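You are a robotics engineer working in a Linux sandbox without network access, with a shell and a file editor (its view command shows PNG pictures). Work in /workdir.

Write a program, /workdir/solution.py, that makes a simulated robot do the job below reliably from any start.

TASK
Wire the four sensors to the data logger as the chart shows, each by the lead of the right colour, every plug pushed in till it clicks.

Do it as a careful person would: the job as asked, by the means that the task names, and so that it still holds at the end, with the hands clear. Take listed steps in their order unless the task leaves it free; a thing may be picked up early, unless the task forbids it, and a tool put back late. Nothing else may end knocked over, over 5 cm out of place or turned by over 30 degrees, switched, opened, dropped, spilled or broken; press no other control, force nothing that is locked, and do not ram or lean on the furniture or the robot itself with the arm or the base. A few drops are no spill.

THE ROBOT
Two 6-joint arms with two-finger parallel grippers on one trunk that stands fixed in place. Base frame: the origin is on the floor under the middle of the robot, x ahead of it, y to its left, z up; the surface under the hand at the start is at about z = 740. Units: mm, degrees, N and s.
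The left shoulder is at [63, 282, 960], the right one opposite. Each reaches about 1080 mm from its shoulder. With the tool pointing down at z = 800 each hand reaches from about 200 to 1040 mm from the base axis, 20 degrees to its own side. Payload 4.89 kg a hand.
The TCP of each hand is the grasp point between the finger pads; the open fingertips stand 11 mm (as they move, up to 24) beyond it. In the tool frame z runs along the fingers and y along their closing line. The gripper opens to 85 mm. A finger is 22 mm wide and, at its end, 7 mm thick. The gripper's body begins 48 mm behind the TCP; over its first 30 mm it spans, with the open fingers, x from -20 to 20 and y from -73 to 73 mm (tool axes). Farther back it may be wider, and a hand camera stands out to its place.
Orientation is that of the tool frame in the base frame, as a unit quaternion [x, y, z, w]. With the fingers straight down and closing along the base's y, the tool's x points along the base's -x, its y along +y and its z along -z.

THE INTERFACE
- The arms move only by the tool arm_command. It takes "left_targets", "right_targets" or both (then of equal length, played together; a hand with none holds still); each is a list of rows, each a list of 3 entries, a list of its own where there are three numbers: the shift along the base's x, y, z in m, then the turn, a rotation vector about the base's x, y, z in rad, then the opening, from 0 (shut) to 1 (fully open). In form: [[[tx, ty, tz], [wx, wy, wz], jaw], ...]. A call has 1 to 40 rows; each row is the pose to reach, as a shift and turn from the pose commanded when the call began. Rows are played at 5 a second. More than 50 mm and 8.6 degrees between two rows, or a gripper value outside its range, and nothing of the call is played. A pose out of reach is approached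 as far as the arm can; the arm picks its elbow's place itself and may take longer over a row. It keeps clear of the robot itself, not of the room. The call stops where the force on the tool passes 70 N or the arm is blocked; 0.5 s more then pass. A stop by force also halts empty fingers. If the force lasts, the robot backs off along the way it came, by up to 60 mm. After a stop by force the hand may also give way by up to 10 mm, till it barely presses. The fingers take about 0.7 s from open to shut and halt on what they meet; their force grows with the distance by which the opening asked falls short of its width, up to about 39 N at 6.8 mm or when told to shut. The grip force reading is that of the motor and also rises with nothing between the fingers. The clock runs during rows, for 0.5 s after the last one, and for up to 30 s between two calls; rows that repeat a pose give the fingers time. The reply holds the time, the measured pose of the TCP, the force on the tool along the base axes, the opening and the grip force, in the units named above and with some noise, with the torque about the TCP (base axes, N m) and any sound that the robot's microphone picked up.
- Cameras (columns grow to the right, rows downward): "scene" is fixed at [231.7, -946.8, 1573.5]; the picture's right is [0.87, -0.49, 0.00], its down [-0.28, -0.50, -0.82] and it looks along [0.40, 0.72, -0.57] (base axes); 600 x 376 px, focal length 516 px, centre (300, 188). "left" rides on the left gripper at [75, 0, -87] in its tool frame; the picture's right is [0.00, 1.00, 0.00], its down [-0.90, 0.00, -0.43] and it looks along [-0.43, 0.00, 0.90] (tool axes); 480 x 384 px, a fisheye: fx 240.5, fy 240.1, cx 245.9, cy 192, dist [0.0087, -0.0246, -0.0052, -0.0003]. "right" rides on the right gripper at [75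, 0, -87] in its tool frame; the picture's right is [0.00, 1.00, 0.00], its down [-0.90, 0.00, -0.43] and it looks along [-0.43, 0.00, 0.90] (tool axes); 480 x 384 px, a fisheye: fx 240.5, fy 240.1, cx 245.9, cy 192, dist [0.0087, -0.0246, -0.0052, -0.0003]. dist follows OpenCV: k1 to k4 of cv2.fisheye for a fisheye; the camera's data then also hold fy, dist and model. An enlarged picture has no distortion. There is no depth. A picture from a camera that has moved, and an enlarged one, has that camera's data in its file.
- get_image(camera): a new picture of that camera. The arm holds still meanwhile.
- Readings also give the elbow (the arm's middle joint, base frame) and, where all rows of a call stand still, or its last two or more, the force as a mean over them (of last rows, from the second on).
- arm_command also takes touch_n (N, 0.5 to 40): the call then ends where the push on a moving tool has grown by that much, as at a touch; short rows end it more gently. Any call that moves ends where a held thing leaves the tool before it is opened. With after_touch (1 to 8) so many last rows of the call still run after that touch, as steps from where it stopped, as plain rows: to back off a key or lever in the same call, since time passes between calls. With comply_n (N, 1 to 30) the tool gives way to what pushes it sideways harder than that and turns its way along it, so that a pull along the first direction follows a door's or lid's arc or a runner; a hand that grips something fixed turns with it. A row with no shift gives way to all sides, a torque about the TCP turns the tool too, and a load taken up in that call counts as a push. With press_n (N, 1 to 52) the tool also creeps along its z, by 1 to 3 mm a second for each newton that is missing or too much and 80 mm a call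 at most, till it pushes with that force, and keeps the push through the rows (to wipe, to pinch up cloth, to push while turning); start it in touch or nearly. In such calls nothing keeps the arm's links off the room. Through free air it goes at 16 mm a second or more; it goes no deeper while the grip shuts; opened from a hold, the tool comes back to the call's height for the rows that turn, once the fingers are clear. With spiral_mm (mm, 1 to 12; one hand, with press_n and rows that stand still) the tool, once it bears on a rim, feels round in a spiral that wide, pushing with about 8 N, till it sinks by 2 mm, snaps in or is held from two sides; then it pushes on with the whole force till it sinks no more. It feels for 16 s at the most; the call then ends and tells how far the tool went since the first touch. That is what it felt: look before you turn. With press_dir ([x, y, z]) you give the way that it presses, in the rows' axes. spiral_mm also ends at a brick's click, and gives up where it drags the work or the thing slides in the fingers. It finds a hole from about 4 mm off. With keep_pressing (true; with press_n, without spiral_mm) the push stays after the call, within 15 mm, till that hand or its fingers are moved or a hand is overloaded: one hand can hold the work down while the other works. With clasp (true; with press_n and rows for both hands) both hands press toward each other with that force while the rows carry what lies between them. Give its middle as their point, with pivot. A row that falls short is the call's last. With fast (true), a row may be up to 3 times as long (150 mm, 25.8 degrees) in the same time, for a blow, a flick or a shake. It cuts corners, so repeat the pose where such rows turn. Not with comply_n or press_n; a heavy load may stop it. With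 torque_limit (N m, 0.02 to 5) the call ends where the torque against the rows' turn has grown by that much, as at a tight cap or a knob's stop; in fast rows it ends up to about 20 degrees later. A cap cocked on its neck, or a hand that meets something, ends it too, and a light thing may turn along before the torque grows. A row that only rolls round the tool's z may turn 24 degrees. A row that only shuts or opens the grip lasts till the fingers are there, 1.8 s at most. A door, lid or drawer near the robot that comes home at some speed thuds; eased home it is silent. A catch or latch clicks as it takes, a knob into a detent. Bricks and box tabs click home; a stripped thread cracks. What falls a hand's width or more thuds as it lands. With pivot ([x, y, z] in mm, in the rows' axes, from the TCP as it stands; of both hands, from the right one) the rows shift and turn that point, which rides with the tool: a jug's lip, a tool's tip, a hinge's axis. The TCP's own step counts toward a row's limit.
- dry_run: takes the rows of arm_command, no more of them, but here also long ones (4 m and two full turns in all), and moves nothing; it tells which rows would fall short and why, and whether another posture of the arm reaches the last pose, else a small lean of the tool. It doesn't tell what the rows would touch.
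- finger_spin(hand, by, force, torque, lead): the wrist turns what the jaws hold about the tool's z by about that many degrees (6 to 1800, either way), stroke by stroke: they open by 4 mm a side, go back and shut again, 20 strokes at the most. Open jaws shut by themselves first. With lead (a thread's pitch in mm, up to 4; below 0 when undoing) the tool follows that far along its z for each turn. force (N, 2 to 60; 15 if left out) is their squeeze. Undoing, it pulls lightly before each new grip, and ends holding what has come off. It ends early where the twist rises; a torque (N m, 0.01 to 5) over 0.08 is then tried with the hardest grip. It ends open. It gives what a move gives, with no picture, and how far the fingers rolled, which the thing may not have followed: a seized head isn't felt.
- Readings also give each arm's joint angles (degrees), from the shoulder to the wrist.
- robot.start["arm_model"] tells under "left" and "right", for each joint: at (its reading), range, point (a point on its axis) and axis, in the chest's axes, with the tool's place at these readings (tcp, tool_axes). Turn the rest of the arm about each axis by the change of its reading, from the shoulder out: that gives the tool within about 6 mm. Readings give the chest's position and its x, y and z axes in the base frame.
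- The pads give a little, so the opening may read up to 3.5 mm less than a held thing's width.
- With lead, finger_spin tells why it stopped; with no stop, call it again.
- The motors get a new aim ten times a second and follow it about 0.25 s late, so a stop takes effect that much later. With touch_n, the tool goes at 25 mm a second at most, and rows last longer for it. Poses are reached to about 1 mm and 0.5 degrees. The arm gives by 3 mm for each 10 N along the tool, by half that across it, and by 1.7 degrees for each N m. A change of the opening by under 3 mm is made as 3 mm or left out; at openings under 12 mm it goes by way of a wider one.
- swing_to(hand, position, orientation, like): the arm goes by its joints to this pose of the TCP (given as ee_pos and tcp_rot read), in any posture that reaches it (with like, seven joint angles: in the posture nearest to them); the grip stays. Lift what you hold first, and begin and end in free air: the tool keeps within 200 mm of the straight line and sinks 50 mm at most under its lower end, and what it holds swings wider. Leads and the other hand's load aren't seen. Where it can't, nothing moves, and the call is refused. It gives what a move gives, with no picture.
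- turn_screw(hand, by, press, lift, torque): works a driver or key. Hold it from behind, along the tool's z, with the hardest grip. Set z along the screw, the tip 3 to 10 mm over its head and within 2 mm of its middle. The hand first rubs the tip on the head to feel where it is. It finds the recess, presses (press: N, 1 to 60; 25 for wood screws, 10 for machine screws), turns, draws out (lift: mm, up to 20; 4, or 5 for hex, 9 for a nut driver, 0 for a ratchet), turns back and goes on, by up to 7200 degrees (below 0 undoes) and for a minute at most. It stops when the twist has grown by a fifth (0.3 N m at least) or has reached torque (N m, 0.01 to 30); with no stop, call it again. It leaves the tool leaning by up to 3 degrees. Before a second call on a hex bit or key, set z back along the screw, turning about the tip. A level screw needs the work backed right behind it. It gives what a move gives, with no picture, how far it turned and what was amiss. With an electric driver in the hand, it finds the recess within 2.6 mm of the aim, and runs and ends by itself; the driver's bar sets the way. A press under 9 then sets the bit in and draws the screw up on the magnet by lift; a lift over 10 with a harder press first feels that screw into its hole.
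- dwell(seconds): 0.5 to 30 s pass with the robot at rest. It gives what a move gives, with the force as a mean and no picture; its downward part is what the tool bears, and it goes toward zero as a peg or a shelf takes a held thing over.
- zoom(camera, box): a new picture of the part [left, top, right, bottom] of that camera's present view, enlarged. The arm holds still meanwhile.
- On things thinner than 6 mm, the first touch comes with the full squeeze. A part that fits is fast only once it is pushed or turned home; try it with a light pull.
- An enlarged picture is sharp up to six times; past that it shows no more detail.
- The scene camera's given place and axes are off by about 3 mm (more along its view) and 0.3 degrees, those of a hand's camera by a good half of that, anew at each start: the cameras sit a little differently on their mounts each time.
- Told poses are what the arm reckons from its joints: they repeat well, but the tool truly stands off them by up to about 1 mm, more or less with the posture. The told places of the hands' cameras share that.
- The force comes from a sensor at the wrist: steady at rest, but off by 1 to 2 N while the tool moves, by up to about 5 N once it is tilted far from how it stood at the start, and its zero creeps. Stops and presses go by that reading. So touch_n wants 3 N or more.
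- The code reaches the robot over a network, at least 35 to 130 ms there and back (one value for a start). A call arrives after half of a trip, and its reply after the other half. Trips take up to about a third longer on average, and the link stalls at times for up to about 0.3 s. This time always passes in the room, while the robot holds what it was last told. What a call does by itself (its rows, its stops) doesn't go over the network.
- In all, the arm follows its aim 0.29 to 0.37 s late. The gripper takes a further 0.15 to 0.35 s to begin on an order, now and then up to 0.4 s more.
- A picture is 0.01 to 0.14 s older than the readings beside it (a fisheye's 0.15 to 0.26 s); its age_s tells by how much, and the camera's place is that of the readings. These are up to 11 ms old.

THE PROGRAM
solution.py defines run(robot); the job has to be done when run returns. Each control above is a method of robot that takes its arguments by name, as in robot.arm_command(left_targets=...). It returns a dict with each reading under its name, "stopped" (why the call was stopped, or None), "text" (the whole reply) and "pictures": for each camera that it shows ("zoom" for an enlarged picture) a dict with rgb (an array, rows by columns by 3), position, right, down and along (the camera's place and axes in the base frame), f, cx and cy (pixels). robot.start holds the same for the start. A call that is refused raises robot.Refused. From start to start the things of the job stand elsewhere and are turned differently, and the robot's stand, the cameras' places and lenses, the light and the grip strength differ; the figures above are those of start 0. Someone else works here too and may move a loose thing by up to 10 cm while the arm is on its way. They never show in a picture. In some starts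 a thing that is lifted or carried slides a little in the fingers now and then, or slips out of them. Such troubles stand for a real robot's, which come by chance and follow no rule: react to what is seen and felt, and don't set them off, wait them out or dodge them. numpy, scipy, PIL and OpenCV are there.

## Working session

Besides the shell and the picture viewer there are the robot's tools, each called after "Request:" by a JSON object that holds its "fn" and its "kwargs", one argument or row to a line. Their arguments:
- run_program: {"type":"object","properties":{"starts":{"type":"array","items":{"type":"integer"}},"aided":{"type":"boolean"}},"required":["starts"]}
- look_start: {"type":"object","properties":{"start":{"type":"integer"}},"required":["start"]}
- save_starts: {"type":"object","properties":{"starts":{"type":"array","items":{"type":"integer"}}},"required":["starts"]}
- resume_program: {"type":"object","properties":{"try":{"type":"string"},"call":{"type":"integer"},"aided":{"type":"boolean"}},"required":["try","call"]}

Start 0 reads:
t: 0.0
left_ee_pos: [550.8, 296.7, 1070.3]
left_tcp_rot: [0.0, 1.0, 0.0, -0.001]
left_force: [0.0, 0.0, 0.0]
left_ft_torque: [0.0, 0.0, 0.0]
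left_opening: 85.2
left_gripper_force: 0.0
left_joint angles: [-1.2, 0.4, 0.0, 100.2, 100.5, 90.0, -1.2]
left_elbow: [64.0, 413.0, 1384.8]
right_ee_pos: [593.0, -215.2, 1031.2]
right_tcp_rot: [0.0, 1.0, 0.0, 0.0]
right_force: [0.0, 0.0, 0.0]
right_ft_torque: [0.0, 0.0, 0.0]
right_opening: 85.2
right_gripper_force: 0.1
right_joint angles: [7.5, 10.5, 0.0, 95.0, 105.5, 90.0, 7.4]
right_elbow: [136.0, -402.9, 1378.2]
chest position: [-0.1, -0.1, 960.0]
chest axes: [[1.0, -0.0002, 0.0], [0.0002, 1.0, 0.0], [0.0, 0.0, 1.0]]
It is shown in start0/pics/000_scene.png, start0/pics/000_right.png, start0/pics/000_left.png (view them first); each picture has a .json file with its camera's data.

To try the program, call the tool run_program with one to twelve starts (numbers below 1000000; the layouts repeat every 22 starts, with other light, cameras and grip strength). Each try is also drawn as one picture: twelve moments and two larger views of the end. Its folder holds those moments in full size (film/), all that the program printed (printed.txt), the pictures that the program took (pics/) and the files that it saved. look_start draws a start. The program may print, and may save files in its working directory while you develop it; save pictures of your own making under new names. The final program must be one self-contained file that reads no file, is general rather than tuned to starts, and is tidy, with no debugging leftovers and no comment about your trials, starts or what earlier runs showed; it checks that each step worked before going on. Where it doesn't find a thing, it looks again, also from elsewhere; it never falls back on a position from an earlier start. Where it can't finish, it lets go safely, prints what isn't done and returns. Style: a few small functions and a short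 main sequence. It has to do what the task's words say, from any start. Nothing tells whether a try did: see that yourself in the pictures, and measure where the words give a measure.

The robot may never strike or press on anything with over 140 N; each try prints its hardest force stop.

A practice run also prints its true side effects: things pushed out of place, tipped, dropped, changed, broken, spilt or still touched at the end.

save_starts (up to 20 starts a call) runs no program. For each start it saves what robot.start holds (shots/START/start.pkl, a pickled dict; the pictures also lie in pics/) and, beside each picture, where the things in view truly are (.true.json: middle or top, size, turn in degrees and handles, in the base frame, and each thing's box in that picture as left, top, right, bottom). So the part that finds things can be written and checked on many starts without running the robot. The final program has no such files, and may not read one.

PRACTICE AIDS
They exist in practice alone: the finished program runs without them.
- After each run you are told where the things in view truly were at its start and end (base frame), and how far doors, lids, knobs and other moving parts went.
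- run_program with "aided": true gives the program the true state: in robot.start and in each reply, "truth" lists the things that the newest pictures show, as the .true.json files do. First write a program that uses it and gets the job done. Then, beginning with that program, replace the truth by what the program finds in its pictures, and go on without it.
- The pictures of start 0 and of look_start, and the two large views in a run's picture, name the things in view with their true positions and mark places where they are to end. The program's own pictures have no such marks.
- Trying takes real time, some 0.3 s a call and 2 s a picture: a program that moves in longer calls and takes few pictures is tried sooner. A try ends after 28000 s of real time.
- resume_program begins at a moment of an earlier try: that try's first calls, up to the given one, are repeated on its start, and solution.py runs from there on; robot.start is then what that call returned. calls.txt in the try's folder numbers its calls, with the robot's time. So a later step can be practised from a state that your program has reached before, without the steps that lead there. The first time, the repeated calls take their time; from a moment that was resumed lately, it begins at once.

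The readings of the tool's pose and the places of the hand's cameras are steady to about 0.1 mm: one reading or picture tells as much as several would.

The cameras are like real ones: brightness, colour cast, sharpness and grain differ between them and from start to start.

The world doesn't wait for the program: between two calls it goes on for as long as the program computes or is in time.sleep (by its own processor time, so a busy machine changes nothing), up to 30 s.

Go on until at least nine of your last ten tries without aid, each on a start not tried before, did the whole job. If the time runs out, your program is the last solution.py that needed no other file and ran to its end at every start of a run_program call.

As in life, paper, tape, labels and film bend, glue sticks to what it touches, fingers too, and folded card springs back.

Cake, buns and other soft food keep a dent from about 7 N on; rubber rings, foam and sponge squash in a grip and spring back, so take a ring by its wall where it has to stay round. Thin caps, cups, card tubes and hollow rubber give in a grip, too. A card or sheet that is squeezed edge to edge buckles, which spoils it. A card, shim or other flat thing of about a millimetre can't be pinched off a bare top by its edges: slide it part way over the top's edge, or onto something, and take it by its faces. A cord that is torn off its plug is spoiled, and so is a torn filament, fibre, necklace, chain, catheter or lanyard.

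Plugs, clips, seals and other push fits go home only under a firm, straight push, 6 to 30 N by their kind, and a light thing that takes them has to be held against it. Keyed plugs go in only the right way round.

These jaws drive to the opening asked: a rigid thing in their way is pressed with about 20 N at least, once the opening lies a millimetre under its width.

```bash
cd /workdir; ls -laR . | head -50; cat start0/pics/*.json; nproc; free -g; python3 -c "import cv2, scipy, numpy; print(cv2.__version__, scipy.__version__, numpy.__version__)"; pip list 2>/dev/null
```

```text
.:
total 16
drwxr-xr-x  4 agent agent 4096 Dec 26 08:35 .
drwxr-xr-x 22 root  root  4096 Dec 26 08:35 ..
drwxr-xr-x  2 agent agent 4096 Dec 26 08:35 pics
drwxr-xr-x  3 agent agent 4096 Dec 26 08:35 start0

./pics:
total 8
drwxr-xr-x 2 agent agent 4096 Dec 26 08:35 .
drwxr-xr-x 4 agent agent 4096 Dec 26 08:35 ..

./start0:
total 12
drwxr-xr-x 3 agent agent 4096 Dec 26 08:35 .
drwxr-xr-x 4 agent agent 4096 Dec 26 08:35 ..
drwxr-xr-x 2 agent agent 4096 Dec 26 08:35 pics

./start0/pics:
total 916
drwxr-xr-x 2 agent agent   4096 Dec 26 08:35 .
drwxr-xr-x 3 agent agent   4096 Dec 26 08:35 ..
-rw-r--r-- 1 agent agent    271 Jan  1  1970 000_left.json
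-rw-r--r-- 1 agent agent 282931 Jan  1  1970 000_left.png
-rw-r--r-- 1 agent agent    272 Jan  1  1970 000_right.json
-rw-r--r-- 1 agent agent 289971 Jan  1  1970 000_right.png
-rw-r--r-- 1 agent agent    197 Jan  1  1970 000_scene.json
-rw-r--r-- 1 agent agent 337710 Jan  1  1970 000_scene.png
{"position": [475.5, 297.7, 1157.1], "right": [0.0003, 1.0, 0.0005], "down": [0.9032, -0.0004, 0.4293], "along": [0.4293, 0.0003, -0.9032], "f": 240.5, "cx": 245.9, "cy": 192.0, "fy": 240.1, "dist": [0.0087, -0.0246, -0.0052, -0.0003], "model": "fisheye", "age_s": 0.242}{"position": [517.2, -215.4, 1117.2], "right": [-0.001, 1.0, -0.0003], "down": [0.9021, 0.0009, 0.4313], "along": [0.4313, 0.0002, -0.9022], "f": 240.5, "cx": 245.9, "cy": 192.0, "fy": 240.1, "dist": [0.0087, -0.0246, -0.0052, -0.0003], "model": "fisheye", "age_s": 0.161}{"position": [231.7, -946.8, 1573.5], "right": [0.8732, -0.4874, 0.0], "down": [-0.2768, -0.4959, -0.8231], "along": [0.4012, 0.7187, -0.5679], "f": 516.5, "cx": 300.0, "cy": 188.0, "age_s": 0.096}2
               total        used        free      shared  buff/cache   available
Mem:               3           0           3           0           0           3
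Swap:              0           0           0
4.12.0 1.16.1 2.3.5
```

View /workdir/start0/pics/000_scene.png

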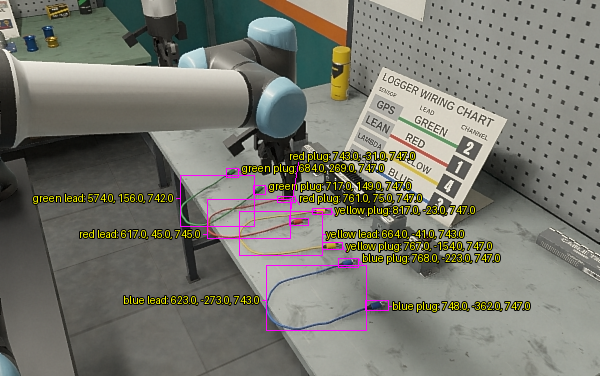

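View /workdir/start0/pics/000_right.png

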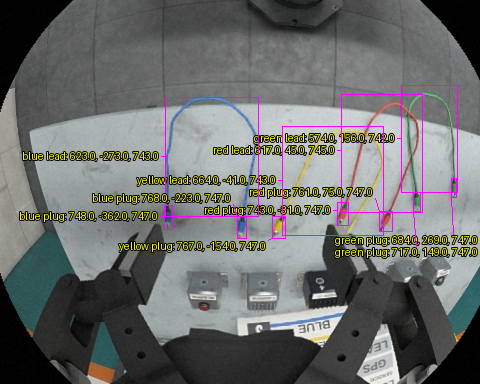

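View /workdir/start0/pics/000_left.png

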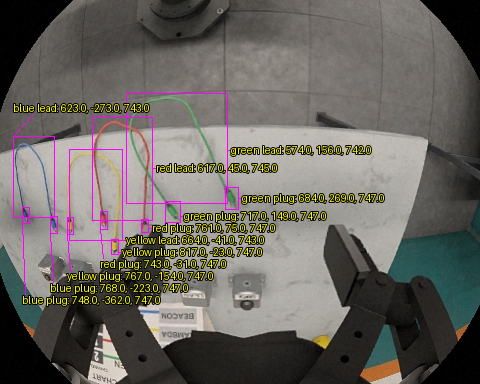

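Request:
{"fn": "save_starts", "kwargs": {
  "starts": [0,1,2,3,4,5,6,7,8,9,10,11]
}}

```text
shots/0: start.pkl, pics/000_scene.true.json, pics/000_right.true.json, pics/000_left.true.json
shots/1: start.pkl, pics/000_scene.true.json, pics/000_right.true.json, pics/000_left.true.json
shots/2: start.pkl, pics/000_scene.true.json, pics/000_right.true.json, pics/000_left.true.json
shots/3: start.pkl, pics/000_scene.true.json, pics/000_right.true.json, pics/000_left.true.json
shots/4: start.pkl, pics/000_scene.true.json, pics/000_right.true.json, pics/000_left.true.json
shots/5: start.pkl, pics/000_scene.true.json, pics/000_right.true.json, pics/000_left.true.json
shots/6: start.pkl, pics/000_scene.true.json, pics/000_right.true.json, pics/000_left.true.json
shots/7: start.pkl, pics/000_scene.true.json, pics/000_right.true.json, pics/000_left.true.json
shots/8: start.pkl, pics/000_scene.true.json, pics/000_right.true.json, pics/000_left.true.json
shots/9: start.pkl, pics/000_scene.true.json, pics/000_right.true.json, pics/000_left.true.json
shots/10: start.pkl, pics/000_scene.true.json, pics/000_right.true.json, pics/000_left.true.json
shots/11: start.pkl, pics/000_scene.true.json, pics/000_right.true.json, pics/000_left.true.json
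```

Request:
{"fn": "look_start", "kwargs": {
  "start": 1
}}

```text
t: 0.0
left_ee_pos: [654.4, 178.0, 1008.9]
left_tcp_rot: [0.0, 1.0, 0.0, 0.0]
left_force: [0.0, 0.0, 0.0]
left_ft_torque: [0.0, 0.0, 0.0]
left_opening: 85.2
left_gripper_force: 0.0
left_joint angles: [10.1, 20.7, 0.0, 85.1, 105.8, 90.0, 10.1]
left_elbow: [206.9, 387.0, 1358.0]
right_ee_pos: [564.9, -297.2, 1078.5]
right_tcp_rot: [0.0, 1.0, 0.0, 0.0]
right_force: [0.0, 0.0, 0.0]
right_ft_torque: [0.0, 0.0, 0.0]
right_opening: 85.2
right_gripper_force: 0.1
right_joint angles: [-1.3, 2.1, 0.0, 97.3, 99.4, 90.0, -1.2]
right_elbow: [74.9, -413.1, 1385.0]
chest position: [0.1, 0.0, 960.0]
chest axes: [[1.0, -0.0002, 0.0], [0.0002, 1.0, 0.0], [0.0, 0.0, 1.0]]
pictures: runs/002_start1/pics/000_scene.png, runs/002_start1/pics/000_right.png, runs/002_start1/pics/000_left.png
```

```bash
cd /workdir; ls -R shots/0 runs; cat shots/0/pics/000_scene.true.json; echo; cat shots/0/pics/000_right.true.json; python3 -c "
import pickle
d=pickle.load(open('shots/0/start.pkl','rb'))
for k,v in d.items():
    if k!='pictures': print(k, v)
print({k:{a:(b if a!='rgb' else b.shape) for a,b in v.items()} for k,v in d['pictures'].items()})
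"
```

```text
runs:
002_start1

runs/002_start1:
pics

runs/002_start1/pics:
000_left.json
000_left.png
000_right.json
000_right.png
000_scene.json
000_scene.png

shots/0:
pics
start.pkl

shots/0/pics:
000_left.json
000_left.png
000_left.true.json
000_right.json
000_right.png
000_right.true.json
000_scene.json
000_scene.png
000_scene.true.json
{"time_s": 0.0, "things": [{"name": "green lead", "centre": [574.0, 156.0, 742.0], "corners": [[694.0, 138.0, 747.0], [662.0, 259.0, 747.0], [499.0, 184.0, 735.0], [526.0, 85.0, 738.0]], "top_z": 748.0, "box": [180, 175, 254, 226]}, {"name": "green plug", "centre": [684.0, 269.0, 747.0], "size": [14.0, 14.0, 52.0], "yaw": -67.0, "tilt": 90, "foot_top_z": [740.0, 754.0], "box": [226, 168, 238, 177]}, {"name": "green plug", "centre": [717.0, 149.0, 747.0], "size": [14.0, 14.0, 52.0], "yaw": -63.0, "tilt": 89, "foot_top_z": [740.0, 754.0], "box": [253, 185, 265, 194]}, {"name": "red lead", "centre": [617.0, 45.0, 745.0], "corners": [[737.0, 79.0, 747.0], [556.0, 103.0, 744.0], [535.0, 22.0, 747.0], [718.0, -28.0, 747.0]], "top_z": 747.0, "box": [207, 199, 290, 238]}, {"name": "red plug", "centre": [761.0, 75.0, 747.0], "size": [14.0, 14.0, 52.0], "yaw": -101.0, "tilt": 90, "foot_top_z": [740.0, 754.0], "box": [277, 196, 295, 202]}, {"name": "red plug", "centre": [743.0, -31.0, 747.0], "size": [14.0, 14.0, 52.0], "yaw": -98.0, "tilt": 90, "foot_top_z": [740.0, 754.0], "box": [289, 218, 308, 225]}, {"name": "yellow lead", "centre": [664.0, -41.0, 743.0], "corners": [[794.0, -14.0, 747.0], [627.0, 32.0, 742.0], [590.0, -70.0, 742.0], [744.0, -146.0, 747.0]], "top_z": 747.0, "box": [239, 211, 322, 255]}, {"name": "yellow plug", "centre": [817.0, -23.0, 747.0], "size": [14.0, 14.0, 52.0], "yaw": -111.0, "tilt": 90, "foot_top_z": [740.0, 754.0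], "box": [312, 208, 331, 214]}, {"name": "yellow plug", "centre": [767.0, -154.0, 747.0], "size": [14.0, 14.0, 52.0], "yaw": -110.0, "tilt": 90, "foot_top_z": [740.0, 754.0], "box": [322, 242, 342, 249]}, {"name": "blue lead", "centre": [623.0, -273.0, 743.0], "corners": [[744.0, -220.0, 747.0], [573.0, -213.0, 742.0], [549.0, -310.0, 742.0], [723.0, -358.0, 747.0]], "top_z": 747.0, "box": [266, 265, 366, 330]}, {"name": "blue plug", "centre": [768.0, -223.0, 747.0], "size": [14.0, 14.0, 52.0], "yaw": -98.0, "tilt": 90, "foot_top_z": [740.0, 754.0], "box": [338, 258, 358, 267]}, {"name": "blue plug", "centre": [748.0, -362.0, 747.0], "size": [14.0, 14.0, 52.0], "yaw": -98.0, "tilt": 90, "foot_top_z": [740.0, 754.0], "box": [365, 300, 388, 310]}]}
{"time_s": 0.0, "things": [{"name": "green lead", "centre": [574.0, 156.0, 742.0], "corners": [[694.0, 138.0, 747.0], [662.0, 259.0, 747.0], [499.0, 184.0, 735.0], [526.0, 85.0, 738.0]], "top_z": 748.0, "box": [401, 85, 457, 192]}, {"name": "green plug", "centre": [684.0, 269.0, 747.0], "size": [14.0, 14.0, 52.0], "yaw": -67.0, "tilt": 90, "foot_top_z": [740.0, 754.0], "box": [451, 178, 456, 197]}, {"name": "green plug", "centre": [717.0, 149.0, 747.0], "size": [14.0, 14.0, 52.0], "yaw": -63.0, "tilt": 89, "foot_top_z": [740.0, 754.0], "box": [413, 192, 420, 211]}, {"name": "red lead", "centre": [617.0, 45.0, 745.0], "corners": [[737.0, 79.0, 747.0], [556.0, 103.0, 744.0], [535.0, 22.0, 747.0], [718.0, -28.0, 747.0]], "top_z": 747.0, "box": [341, 94, 422, 212]}, {"name": "red plug", "centre": [761.0, 75.0, 747.0], "size": [14.0, 14.0, 52.0], "yaw": -101.0, "tilt": 90, "foot_top_z": [740.0, 754.0], "box": [379, 211, 392, 231]}, {"name": "red plug", "centre": [743.0, -31.0, 747.0], "size": [14.0, 14.0, 52.0], "yaw": -98.0, "tilt":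 90, "foot_top_z": [740.0, 754.0], "box": [337, 202, 348, 225]}, {"name": "yellow lead", "centre": [664.0, -41.0, 743.0], "corners": [[794.0, -14.0, 747.0], [627.0, 32.0, 742.0], [590.0, -70.0, 742.0], [744.0, -146.0, 747.0]], "top_z": 747.0, "box": [282, 126, 383, 235]}, {"name": "yellow plug", "centre": [817.0, -23.0, 747.0], "size": [14.0, 14.0, 52.0], "yaw": -111.0, "tilt": 90, "foot_top_z": [740.0, 754.0]}, {"name": "yellow plug", "centre": [767.0, -154.0, 747.0], "size": [14.0, 14.0, 52.0], "yaw": -110.0, "tilt": 90, "foot_top_z": [740.0, 754.0], "box": [272, 216, 285, 238]}, {"name": "blue lead", "centre": [623.0, -273.0, 743.0], "corners": [[744.0, -220.0, 747.0], [573.0, -213.0, 742.0], [549.0, -310.0, 742.0], [723.0, -358.0, 747.0]], "top_z": 747.0, "box": [165, 97, 258, 216]}, {"name": "blue plug", "centre": [768.0, -223.0, 747.0], "size": [14.0, 14.0, 52.0], "yaw": -98.0, "tilt": 90, "foot_top_z": [740.0, 754.0], "box": [237, 216, 246, 238]}, {"name": "blue plug", "centre": [748.0, -362.0, 747.0], "size": [14.0, 14.0, 52.0], "yaw": -98.0, "tilt": 90, "foot_top_z": [740.0, 754.0], "box": [164, 205, 172, 229]}]}stopped None
text t: 0.0
left_ee_pos: [550.8, 296.7, 1070.3]
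left_tcp_rot: [0.0, 1.0, 0.0, -0.001]
left_force: [0.0, 0.0, 0.0]
left_ft_torque: [0.0, 0.0, 0.0]
left_opening: 85.2
left_gripper_force: 0.0
left_joint angles: [-1.2, 0.4, 0.0, 100.2, 100.5, 90.0, -1.2]
left_elbow: [64.0, 413.0, 1384.8]
right_ee_pos: [593.0, -215.2, 1031.2]
right_tcp_rot: [0.0, 1.0, 0.0, 0.0]
right_force: [0.0, 0.0, 0.0]
right_ft_torque: [0.0, 0.0, 0.0]
right_opening: 85.2
right_gripper_force: 0.1
right_joint angles: [7.5, 10.5, 0.0, 95.0, 105.5, 90.0, 7.4]
right_elbow: [136.0, -402.9, 1378.2]
chest position: [-0.1, -0.1, 960.0]
chest axes: [[1.0, -0.0002, 0.0], [0.0002, 1.0, 0.0], [0.0, 0.0, 1.0]]
t 0.0
left_ee_pos [550.8, 296.7, 1070.3]
left_tcp_rot [0.0, 1.0, 0.0, -0.001]
left_force [0.0, 0.0, 0.0]
left_ft_torque [0.0, 0.0, 0.0]
left_opening 85.2
left_gripper_force 0.0
left_joint angles [-1.2, 0.4, 0.0, 100.2, 100.5, 90.0, -1.2]
left_elbow [64.0, 413.0, 1384.8]
right_ee_pos [593.0, -215.2, 1031.2]
right_tcp_rot [0.0, 1.0, 0.0, 0.0]
right_force [0.0, 0.0, 0.0]
right_ft_torque [0.0, 0.0, 0.0]
right_opening 85.2
right_gripper_force 0.1
right_joint angles [7.5, 10.5, 0.0, 95.0, 105.5, 90.0, 7.4]
right_elbow [136.0, -402.9, 1378.2]
chest position [-0.1, -0.1, 960.0]
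chest axes [[1.0, -0.0002, 0.0], [0.0002, 1.0, 0.0], [0.0, 0.0, 1.0]]
arm_model {'left': {'at': [-1.23, 0.45, 0.0, 100.21, 100.53, 90.03, -1.24], 'range': [[-170.0, 170.0], [-95.0, 112.0], [0.0, 0.0], [2.0, 164.0], [-66.0, 273.0], [-170.0, 170.0], [-175.0, 175.0]], 'point': [[60.0, 420.0, 0.0], [63.0, 282.0, 0.0], [63.0, 282.0, 0.0], [63.5, 413.1, 425.0], [448.6, 421.4, 352.5], [451.4, 294.4, 352.5], [551.1, 296.6, 252.3]], 'axis': [[0.0, 0.0, -1.0], [-0.0215, 0.9998, 0.0], [0.0, 0.0, 0.0], [-0.0215, 0.9998, 0.0], [0.0215, -0.9998, 0.0], [0.9998, 0.0215, -0.0022], [0.0023, -0.0004, 1.0]], 'slides': [False, False, False, False, False, False, False], 'tcp': [550.8, 296.7, 110.2], 'tool_axes': [[-1.0, 0.0002, 0.0023], [0.0002, 1.0, 0.0004], [-0.0023, 0.0004, -1.0]]}, 'right': {'at': [7.45, 10.46, 0.0, 95.03, 105.49, 90.01, 7.39], 'range': [[-170.0, 170.0], [-95.0, 112.0], [0.0, 0.0], [2.0, 164.0], [-66.0, 273.0], [-170.0, 170.0], [-175.0, 175.0]], 'point': [[60.0, -420.0, 0.0], [42.1, -283.2, 0.0], [42.1, -283.2, 0.0], [135.6, -403.1, 417.9], [510.2, -354.1, 313.3], [493.7, -228.1, 313.3], [592.9, -215.2, 213.3]], 'axis': [[0.0, 0.0, 1.0], [-0.1297, 0.9916, 0.0], [0.0, 0.0, 0.0], [-0.1297, 0.9916, 0.0], [0.1297, -0.9916, 0.0], [-0.9916, -0.1297, -0.0001], [0.0002, -0.0002, -1.0]], 'slides': [False, False, False, False, False, False, False], 'tcp': [592.9, -215.2, 71.2], 'tool_axes': [[-1.0, -0.0011, -0.0002], [-0.0011, 1.0, -0.0002], [0.0002, -0.0002, -1.0]]}}
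{'scene': {'position': array([ 231.7, -946.8, 1573.5]), 'right': array([ 0.8732, -0.4874,  0.    ]), 'down': array([-0.2768, -0.4959, -0.8231]), 'along': array([ 0.4012,  0.7187, -0.5679]), 'f': 516.5, 'cx': 300.0, 'cy': 188.0, 'age_s': 0.096, 'rgb': (376, 600, 3)}, 'right': {'position': array([ 517.2, -215.4, 1117.2]), 'right': array([-1.e-03,  1.e+00, -3.e-04]), 'down': array([9.021e-01, 9.000e-04, 4.313e-01]), 'along': array([ 4.313e-01,  2.000e-04, -9.022e-01]), 'f': 240.5, 'cx': 245.9, 'cy': 192.0, 'fy': 240.1, 'dist': array([ 0.0087, -0.0246, -0.0052, -0.0003]), 'model': 'fisheye', 'age_s': 0.161, 'rgb': (384, 480, 3)}, 'left': {'position': array([ 475.5,  297.7, 1157.1]), 'right': array([3.e-04, 1.e+00, 5.e-04]), 'down': array([ 9.032e-01, -4.000e-04,  4.293e-01]), 'along': array([ 4.293e-01,  3.000e-04, -9.032e-01]), 'f': 240.5, 'cx': 245.9, 'cy': 192.0, 'fy': 240.1, 'dist': array([ 0.0087, -0.0246, -0.0052, -0.0003]), 'model': 'fisheye', 'age_s': 0.242, 'rgb': (384, 480, 3)}}
```

```bash
cd /workdir; mkdir -p v; python3 -c "
import cv2,numpy as np
ims=[cv2.imread(f'shots/{i}/pics/000_scene.png') for i in range(12)]
cv2.imwrite('v/a.png',np.vstack([np.hstack(ims[i*3:i*3+3]) for i in range(4)]))
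"
```

```text
(no output)
```

View /workdir/v/a.png

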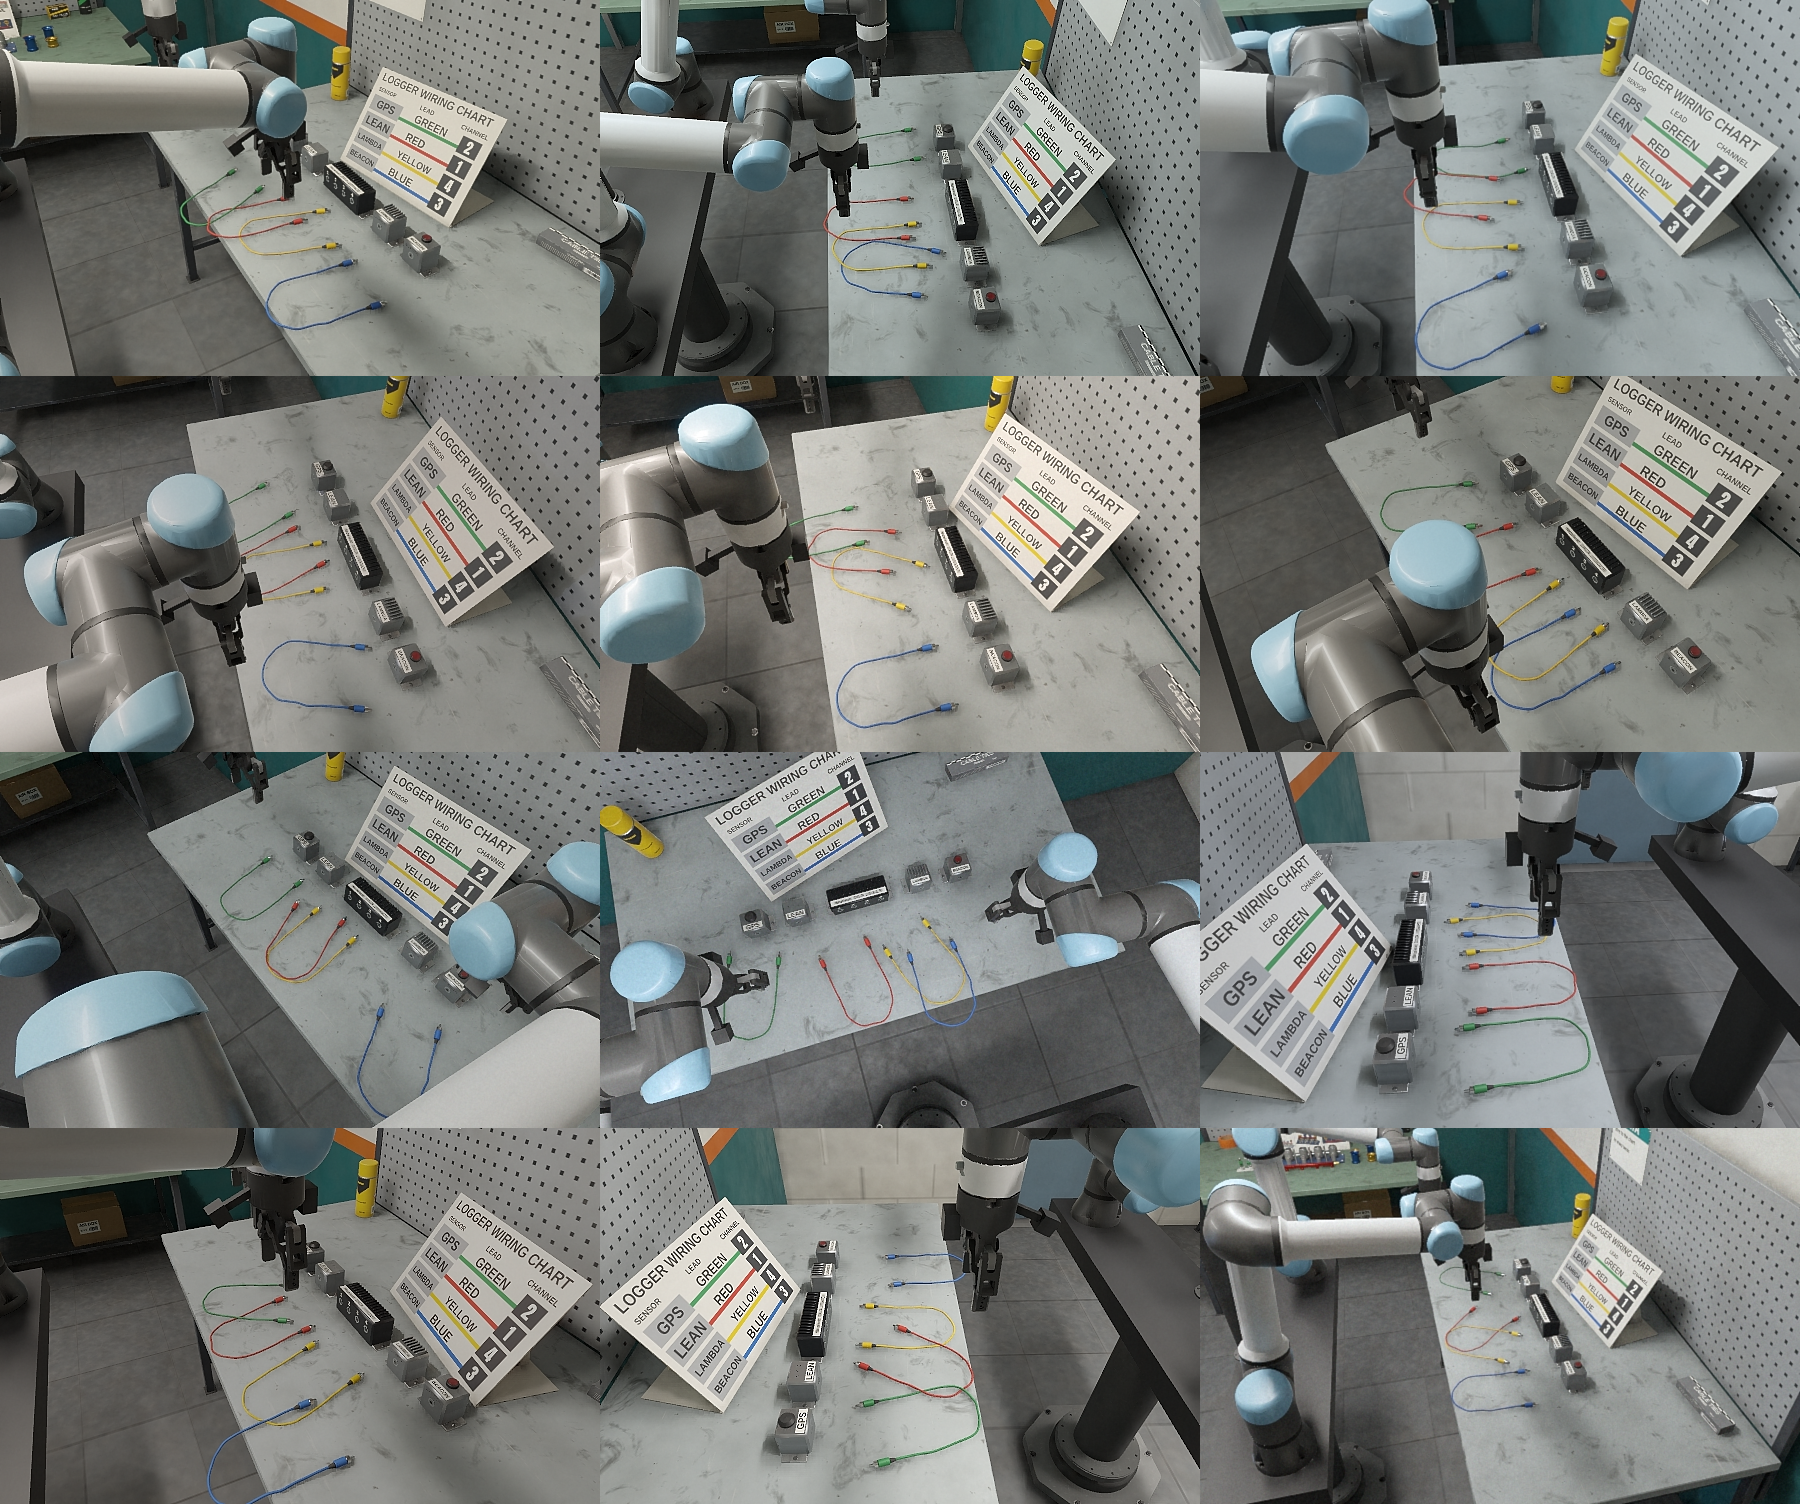

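Request:
{"fn": "save_starts", "kwargs": {
  "starts": [12,13,14,15,16,17,18,19,20,21,22,23]
}}

```text
shots/12: start.pkl, pics/000_scene.true.json, pics/000_right.true.json, pics/000_left.true.json
shots/13: start.pkl, pics/000_scene.true.json, pics/000_right.true.json, pics/000_left.true.json
shots/14: start.pkl, pics/000_scene.true.json, pics/000_right.true.json, pics/000_left.true.json
shots/15: start.pkl, pics/000_scene.true.json, pics/000_right.true.json, pics/000_left.true.json
shots/16: start.pkl, pics/000_scene.true.json, pics/000_right.true.json, pics/000_left.true.json
shots/17: start.pkl, pics/000_scene.true.json, pics/000_right.true.json, pics/000_left.true.json
shots/18: start.pkl, pics/000_scene.true.json, pics/000_right.true.json, pics/000_left.true.json
shots/19: start.pkl, pics/000_scene.true.json, pics/000_right.true.json, pics/000_left.true.json
shots/20: start.pkl, pics/000_scene.true.json, pics/000_right.true.json, pics/000_left.true.json
shots/21: start.pkl, pics/000_scene.true.json, pics/000_right.true.json, pics/000_left.true.json
shots/22: start.pkl, pics/000_scene.true.json, pics/000_right.true.json, pics/000_left.true.json
shots/23: start.pkl, pics/000_scene.true.json, pics/000_right.true.json, pics/000_left.true.json
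```

```bash
cd /workdir; python3 -c "
import cv2,numpy as np
ims=[cv2.imread(f'shots/{i}/pics/000_scene.png') for i in range(12,24)]
cv2.imwrite('v/a.png',np.vstack([np.hstack(ims[i*3:i*3+3]) for i in range(4)]))
ims=[cv2.imread(f'shots/{i}/pics/000_{h}.png') for i in range(6) for h in ('right','left')]
cv2.imwrite('v/b.png',np.vstack([np.hstack(ims[i*4:i*4+4]) for i in range(3)]))
"
python3 - <<'E'
import json,glob
for i in range(24):
    P={}
    for f in glob.glob(f'/workdir/shots/{i}/pics/*.true.json'):
        for t in json.load(open(f))['things']:
            if 'plug' in t['name'] : P[(t['name'][0],)+tuple(int(x) for x in t['centre'])]=int(t['yaw'])
            elif 'lead' not in t['name']: print(t)
    print(i,' '.join(f'{k[0]}({k[1]},{k[2]},{k[3]}|{v+90})' for k,v in sorted(P.items(),key=lambda kv:-kv[0][2])))
E
```

```text
0 g(684,269,747|23) g(717,149,747|27) r(761,75,747|-11) y(817,-23,747|-21) r(743,-31,747|-8) y(767,-154,747|-20) b(768,-223,747|-8) b(748,-362,747|-8)
1 g(765,282,747|6) g(778,142,747|6) r(721,-20,747|-2) y(733,-115,747|3) r(709,-160,747|-5) b(784,-212,747|-20) y(742,-254,747|-5) b(718,-338,747|-12)
2 g(710,226,747|14) g(744,90,747|14) r(664,72,747|-18) y(700,-22,747|-9) r(620,-62,747|-18) y(678,-160,747|-9) b(641,-229,747|18) b(685,-362,747|18)
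3 g(686,388,747|20) g(733,256,747|20) r(730,203,747|16) y(783,136,747|-2) r(772,69,747|15) y(744,-4,747|-5) b(790,-177,747|-21) b(738,-307,747|-21)
4 g(687,324,747|4) r(788,204,747|-20) g(694,184,747|4) y(834,74,747|-35) r(741,72,747|-19) y(753,-41,747|-35) b(785,-162,747|0) b(786,-302,747|0)
5 g(810,304,747|-27) g(747,179,747|-27) r(822,133,747|-11) r(796,-5,747|-11) y(821,-59,747|6) b(808,-136,747|-3) y(836,-199,747|6) b(801,-276,747|-3)
6 g(697,349,747|9) g(719,211,747|9) r(661,149,747|26) y(697,99,747|8) r(729,22,747|18) y(712,-41,747|7) b(631,-238,747|29) b(700,-359,747|30)
7 g(796,401,747|-18) g(753,268,747|-18) r(710,149,747|10) r(735,12,747|10) y(689,-36,747|16) b(656,-94,747|0) y(742,-167,747|21) b(657,-224,747|9)
8 g(774,351,747|7) g(791,212,747|7) r(765,169,747|5) r(778,29,747|5) y(784,-24,747|6) b(789,-96,747|-4) y(825,-161,747|10) b(769,-234,747|-8)
9 g(763,277,747|-29) r(718,223,747|9) g(693,135,747|-29) r(730,81,747|9) y(714,22,747|17) y(755,-111,747|17) b(630,-132,748|6) b(633,-277,747|1)
10 g(753,403,747|14) g(785,269,747|13) r(798,165,747|-28) y(794,98,747|-5) r(706,43,747|-32) y(790,-46,747|-4) b(715,-140,747|6) b(731,-279,747|6)
11 g(786,330,747|-34) g(708,213,747|-34) r(639,127,747|42) r(774,36,747|29) y(755,-44,747|-33) y(679,-163,747|-31) b(728,-224,747|-6) b(713,-363,747|-6)
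12 g(803,246,747|7) r(847,162,747|3) g(821,107,747|7) r(843,23,747|1) y(743,-51,747|30) y(813,-172,747|30) b(764,-241,747|17) b(804,-375,747|17)
13 g(642,329,747|0) r(794,228,747|-24) g(645,189,747|0) r(737,100,747|-24) y(724,24,747|17) b(766,-62,747|-26) y(764,-111,747|23) b(712,-188,747|-26)
14 g(749,303,747|21) r(795,239,747|-31) g(790,171,747|18) r(723,119,747|-34) y(758,17,747|-39) y(669,-92,747|-39) b(731,-201,747|18) b(776,-333,747|19)
15 g(655,346,747|-29) g(587,224,747|-29) r(674,151,747|14) r(708,16,747|14) y(742,-42,747|0) b(645,-113,747|-22) y(741,-182,747|0) b(593,-243,747|-22)
16 g(828,410,747|-1) g(809,281,747|-1) r(811,186,747|-36) y(819,116,747|-19) r(732,87,747|-40) y(787,-21,747|-21) b(838,-145,747|6) b(853,-284,747|6)
17 g(697,292,747|14) g(730,156,747|14) r(723,-4,747|17) y(755,-76,747|2) r(799,-130,747|21) y(754,-202,747|0) b(801,-274,747|-13) b(771,-410,747|-13)
18 g(749,245,747|22) r(704,160,747|8) g(801,115,747|22) r(721,22,747|7) y(771,-43,747|2) y(776,-183,747|2) b(644,-195,747|-3) b(638,-335,747|-3)
19 g(660,258,747|8) g(678,119,747|8) r(777,-32,747|1) y(737,-133,747|3) r(780,-172,747|2) b(640,-213,747|31) y(756,-273,747|8) b(708,-335,747|30)
20 g(788,184,747|23) g(844,56,747|24) r(733,3,747|5) y(745,-54,747|21) r(745,-136,747|2) y(795,-185,747|21) b(799,-310,747|12) b(827,-448,747|12)
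21 g(622,307,747|30) r(785,222,747|1) g(691,185,747|29) y(713,161,747|45) r(787,82,747|1) y(767,1,747|29) b(600,-52,747|24) b(659,-180,747|25)
22 g(684,269,747|23) g(717,149,747|27) r(761,75,747|-11) y(817,-23,747|-21) r(743,-31,747|-8) y(767,-154,747|-20) b(768,-223,747|-8) b(748,-362,747|-8)
23 g(765,282,747|6) g(778,142,747|6) r(721,-20,747|-2) y(733,-115,747|3) r(709,-160,747|-5) b(784,-212,747|-20) y(742,-254,747|-5) b(718,-338,747|-12)
```

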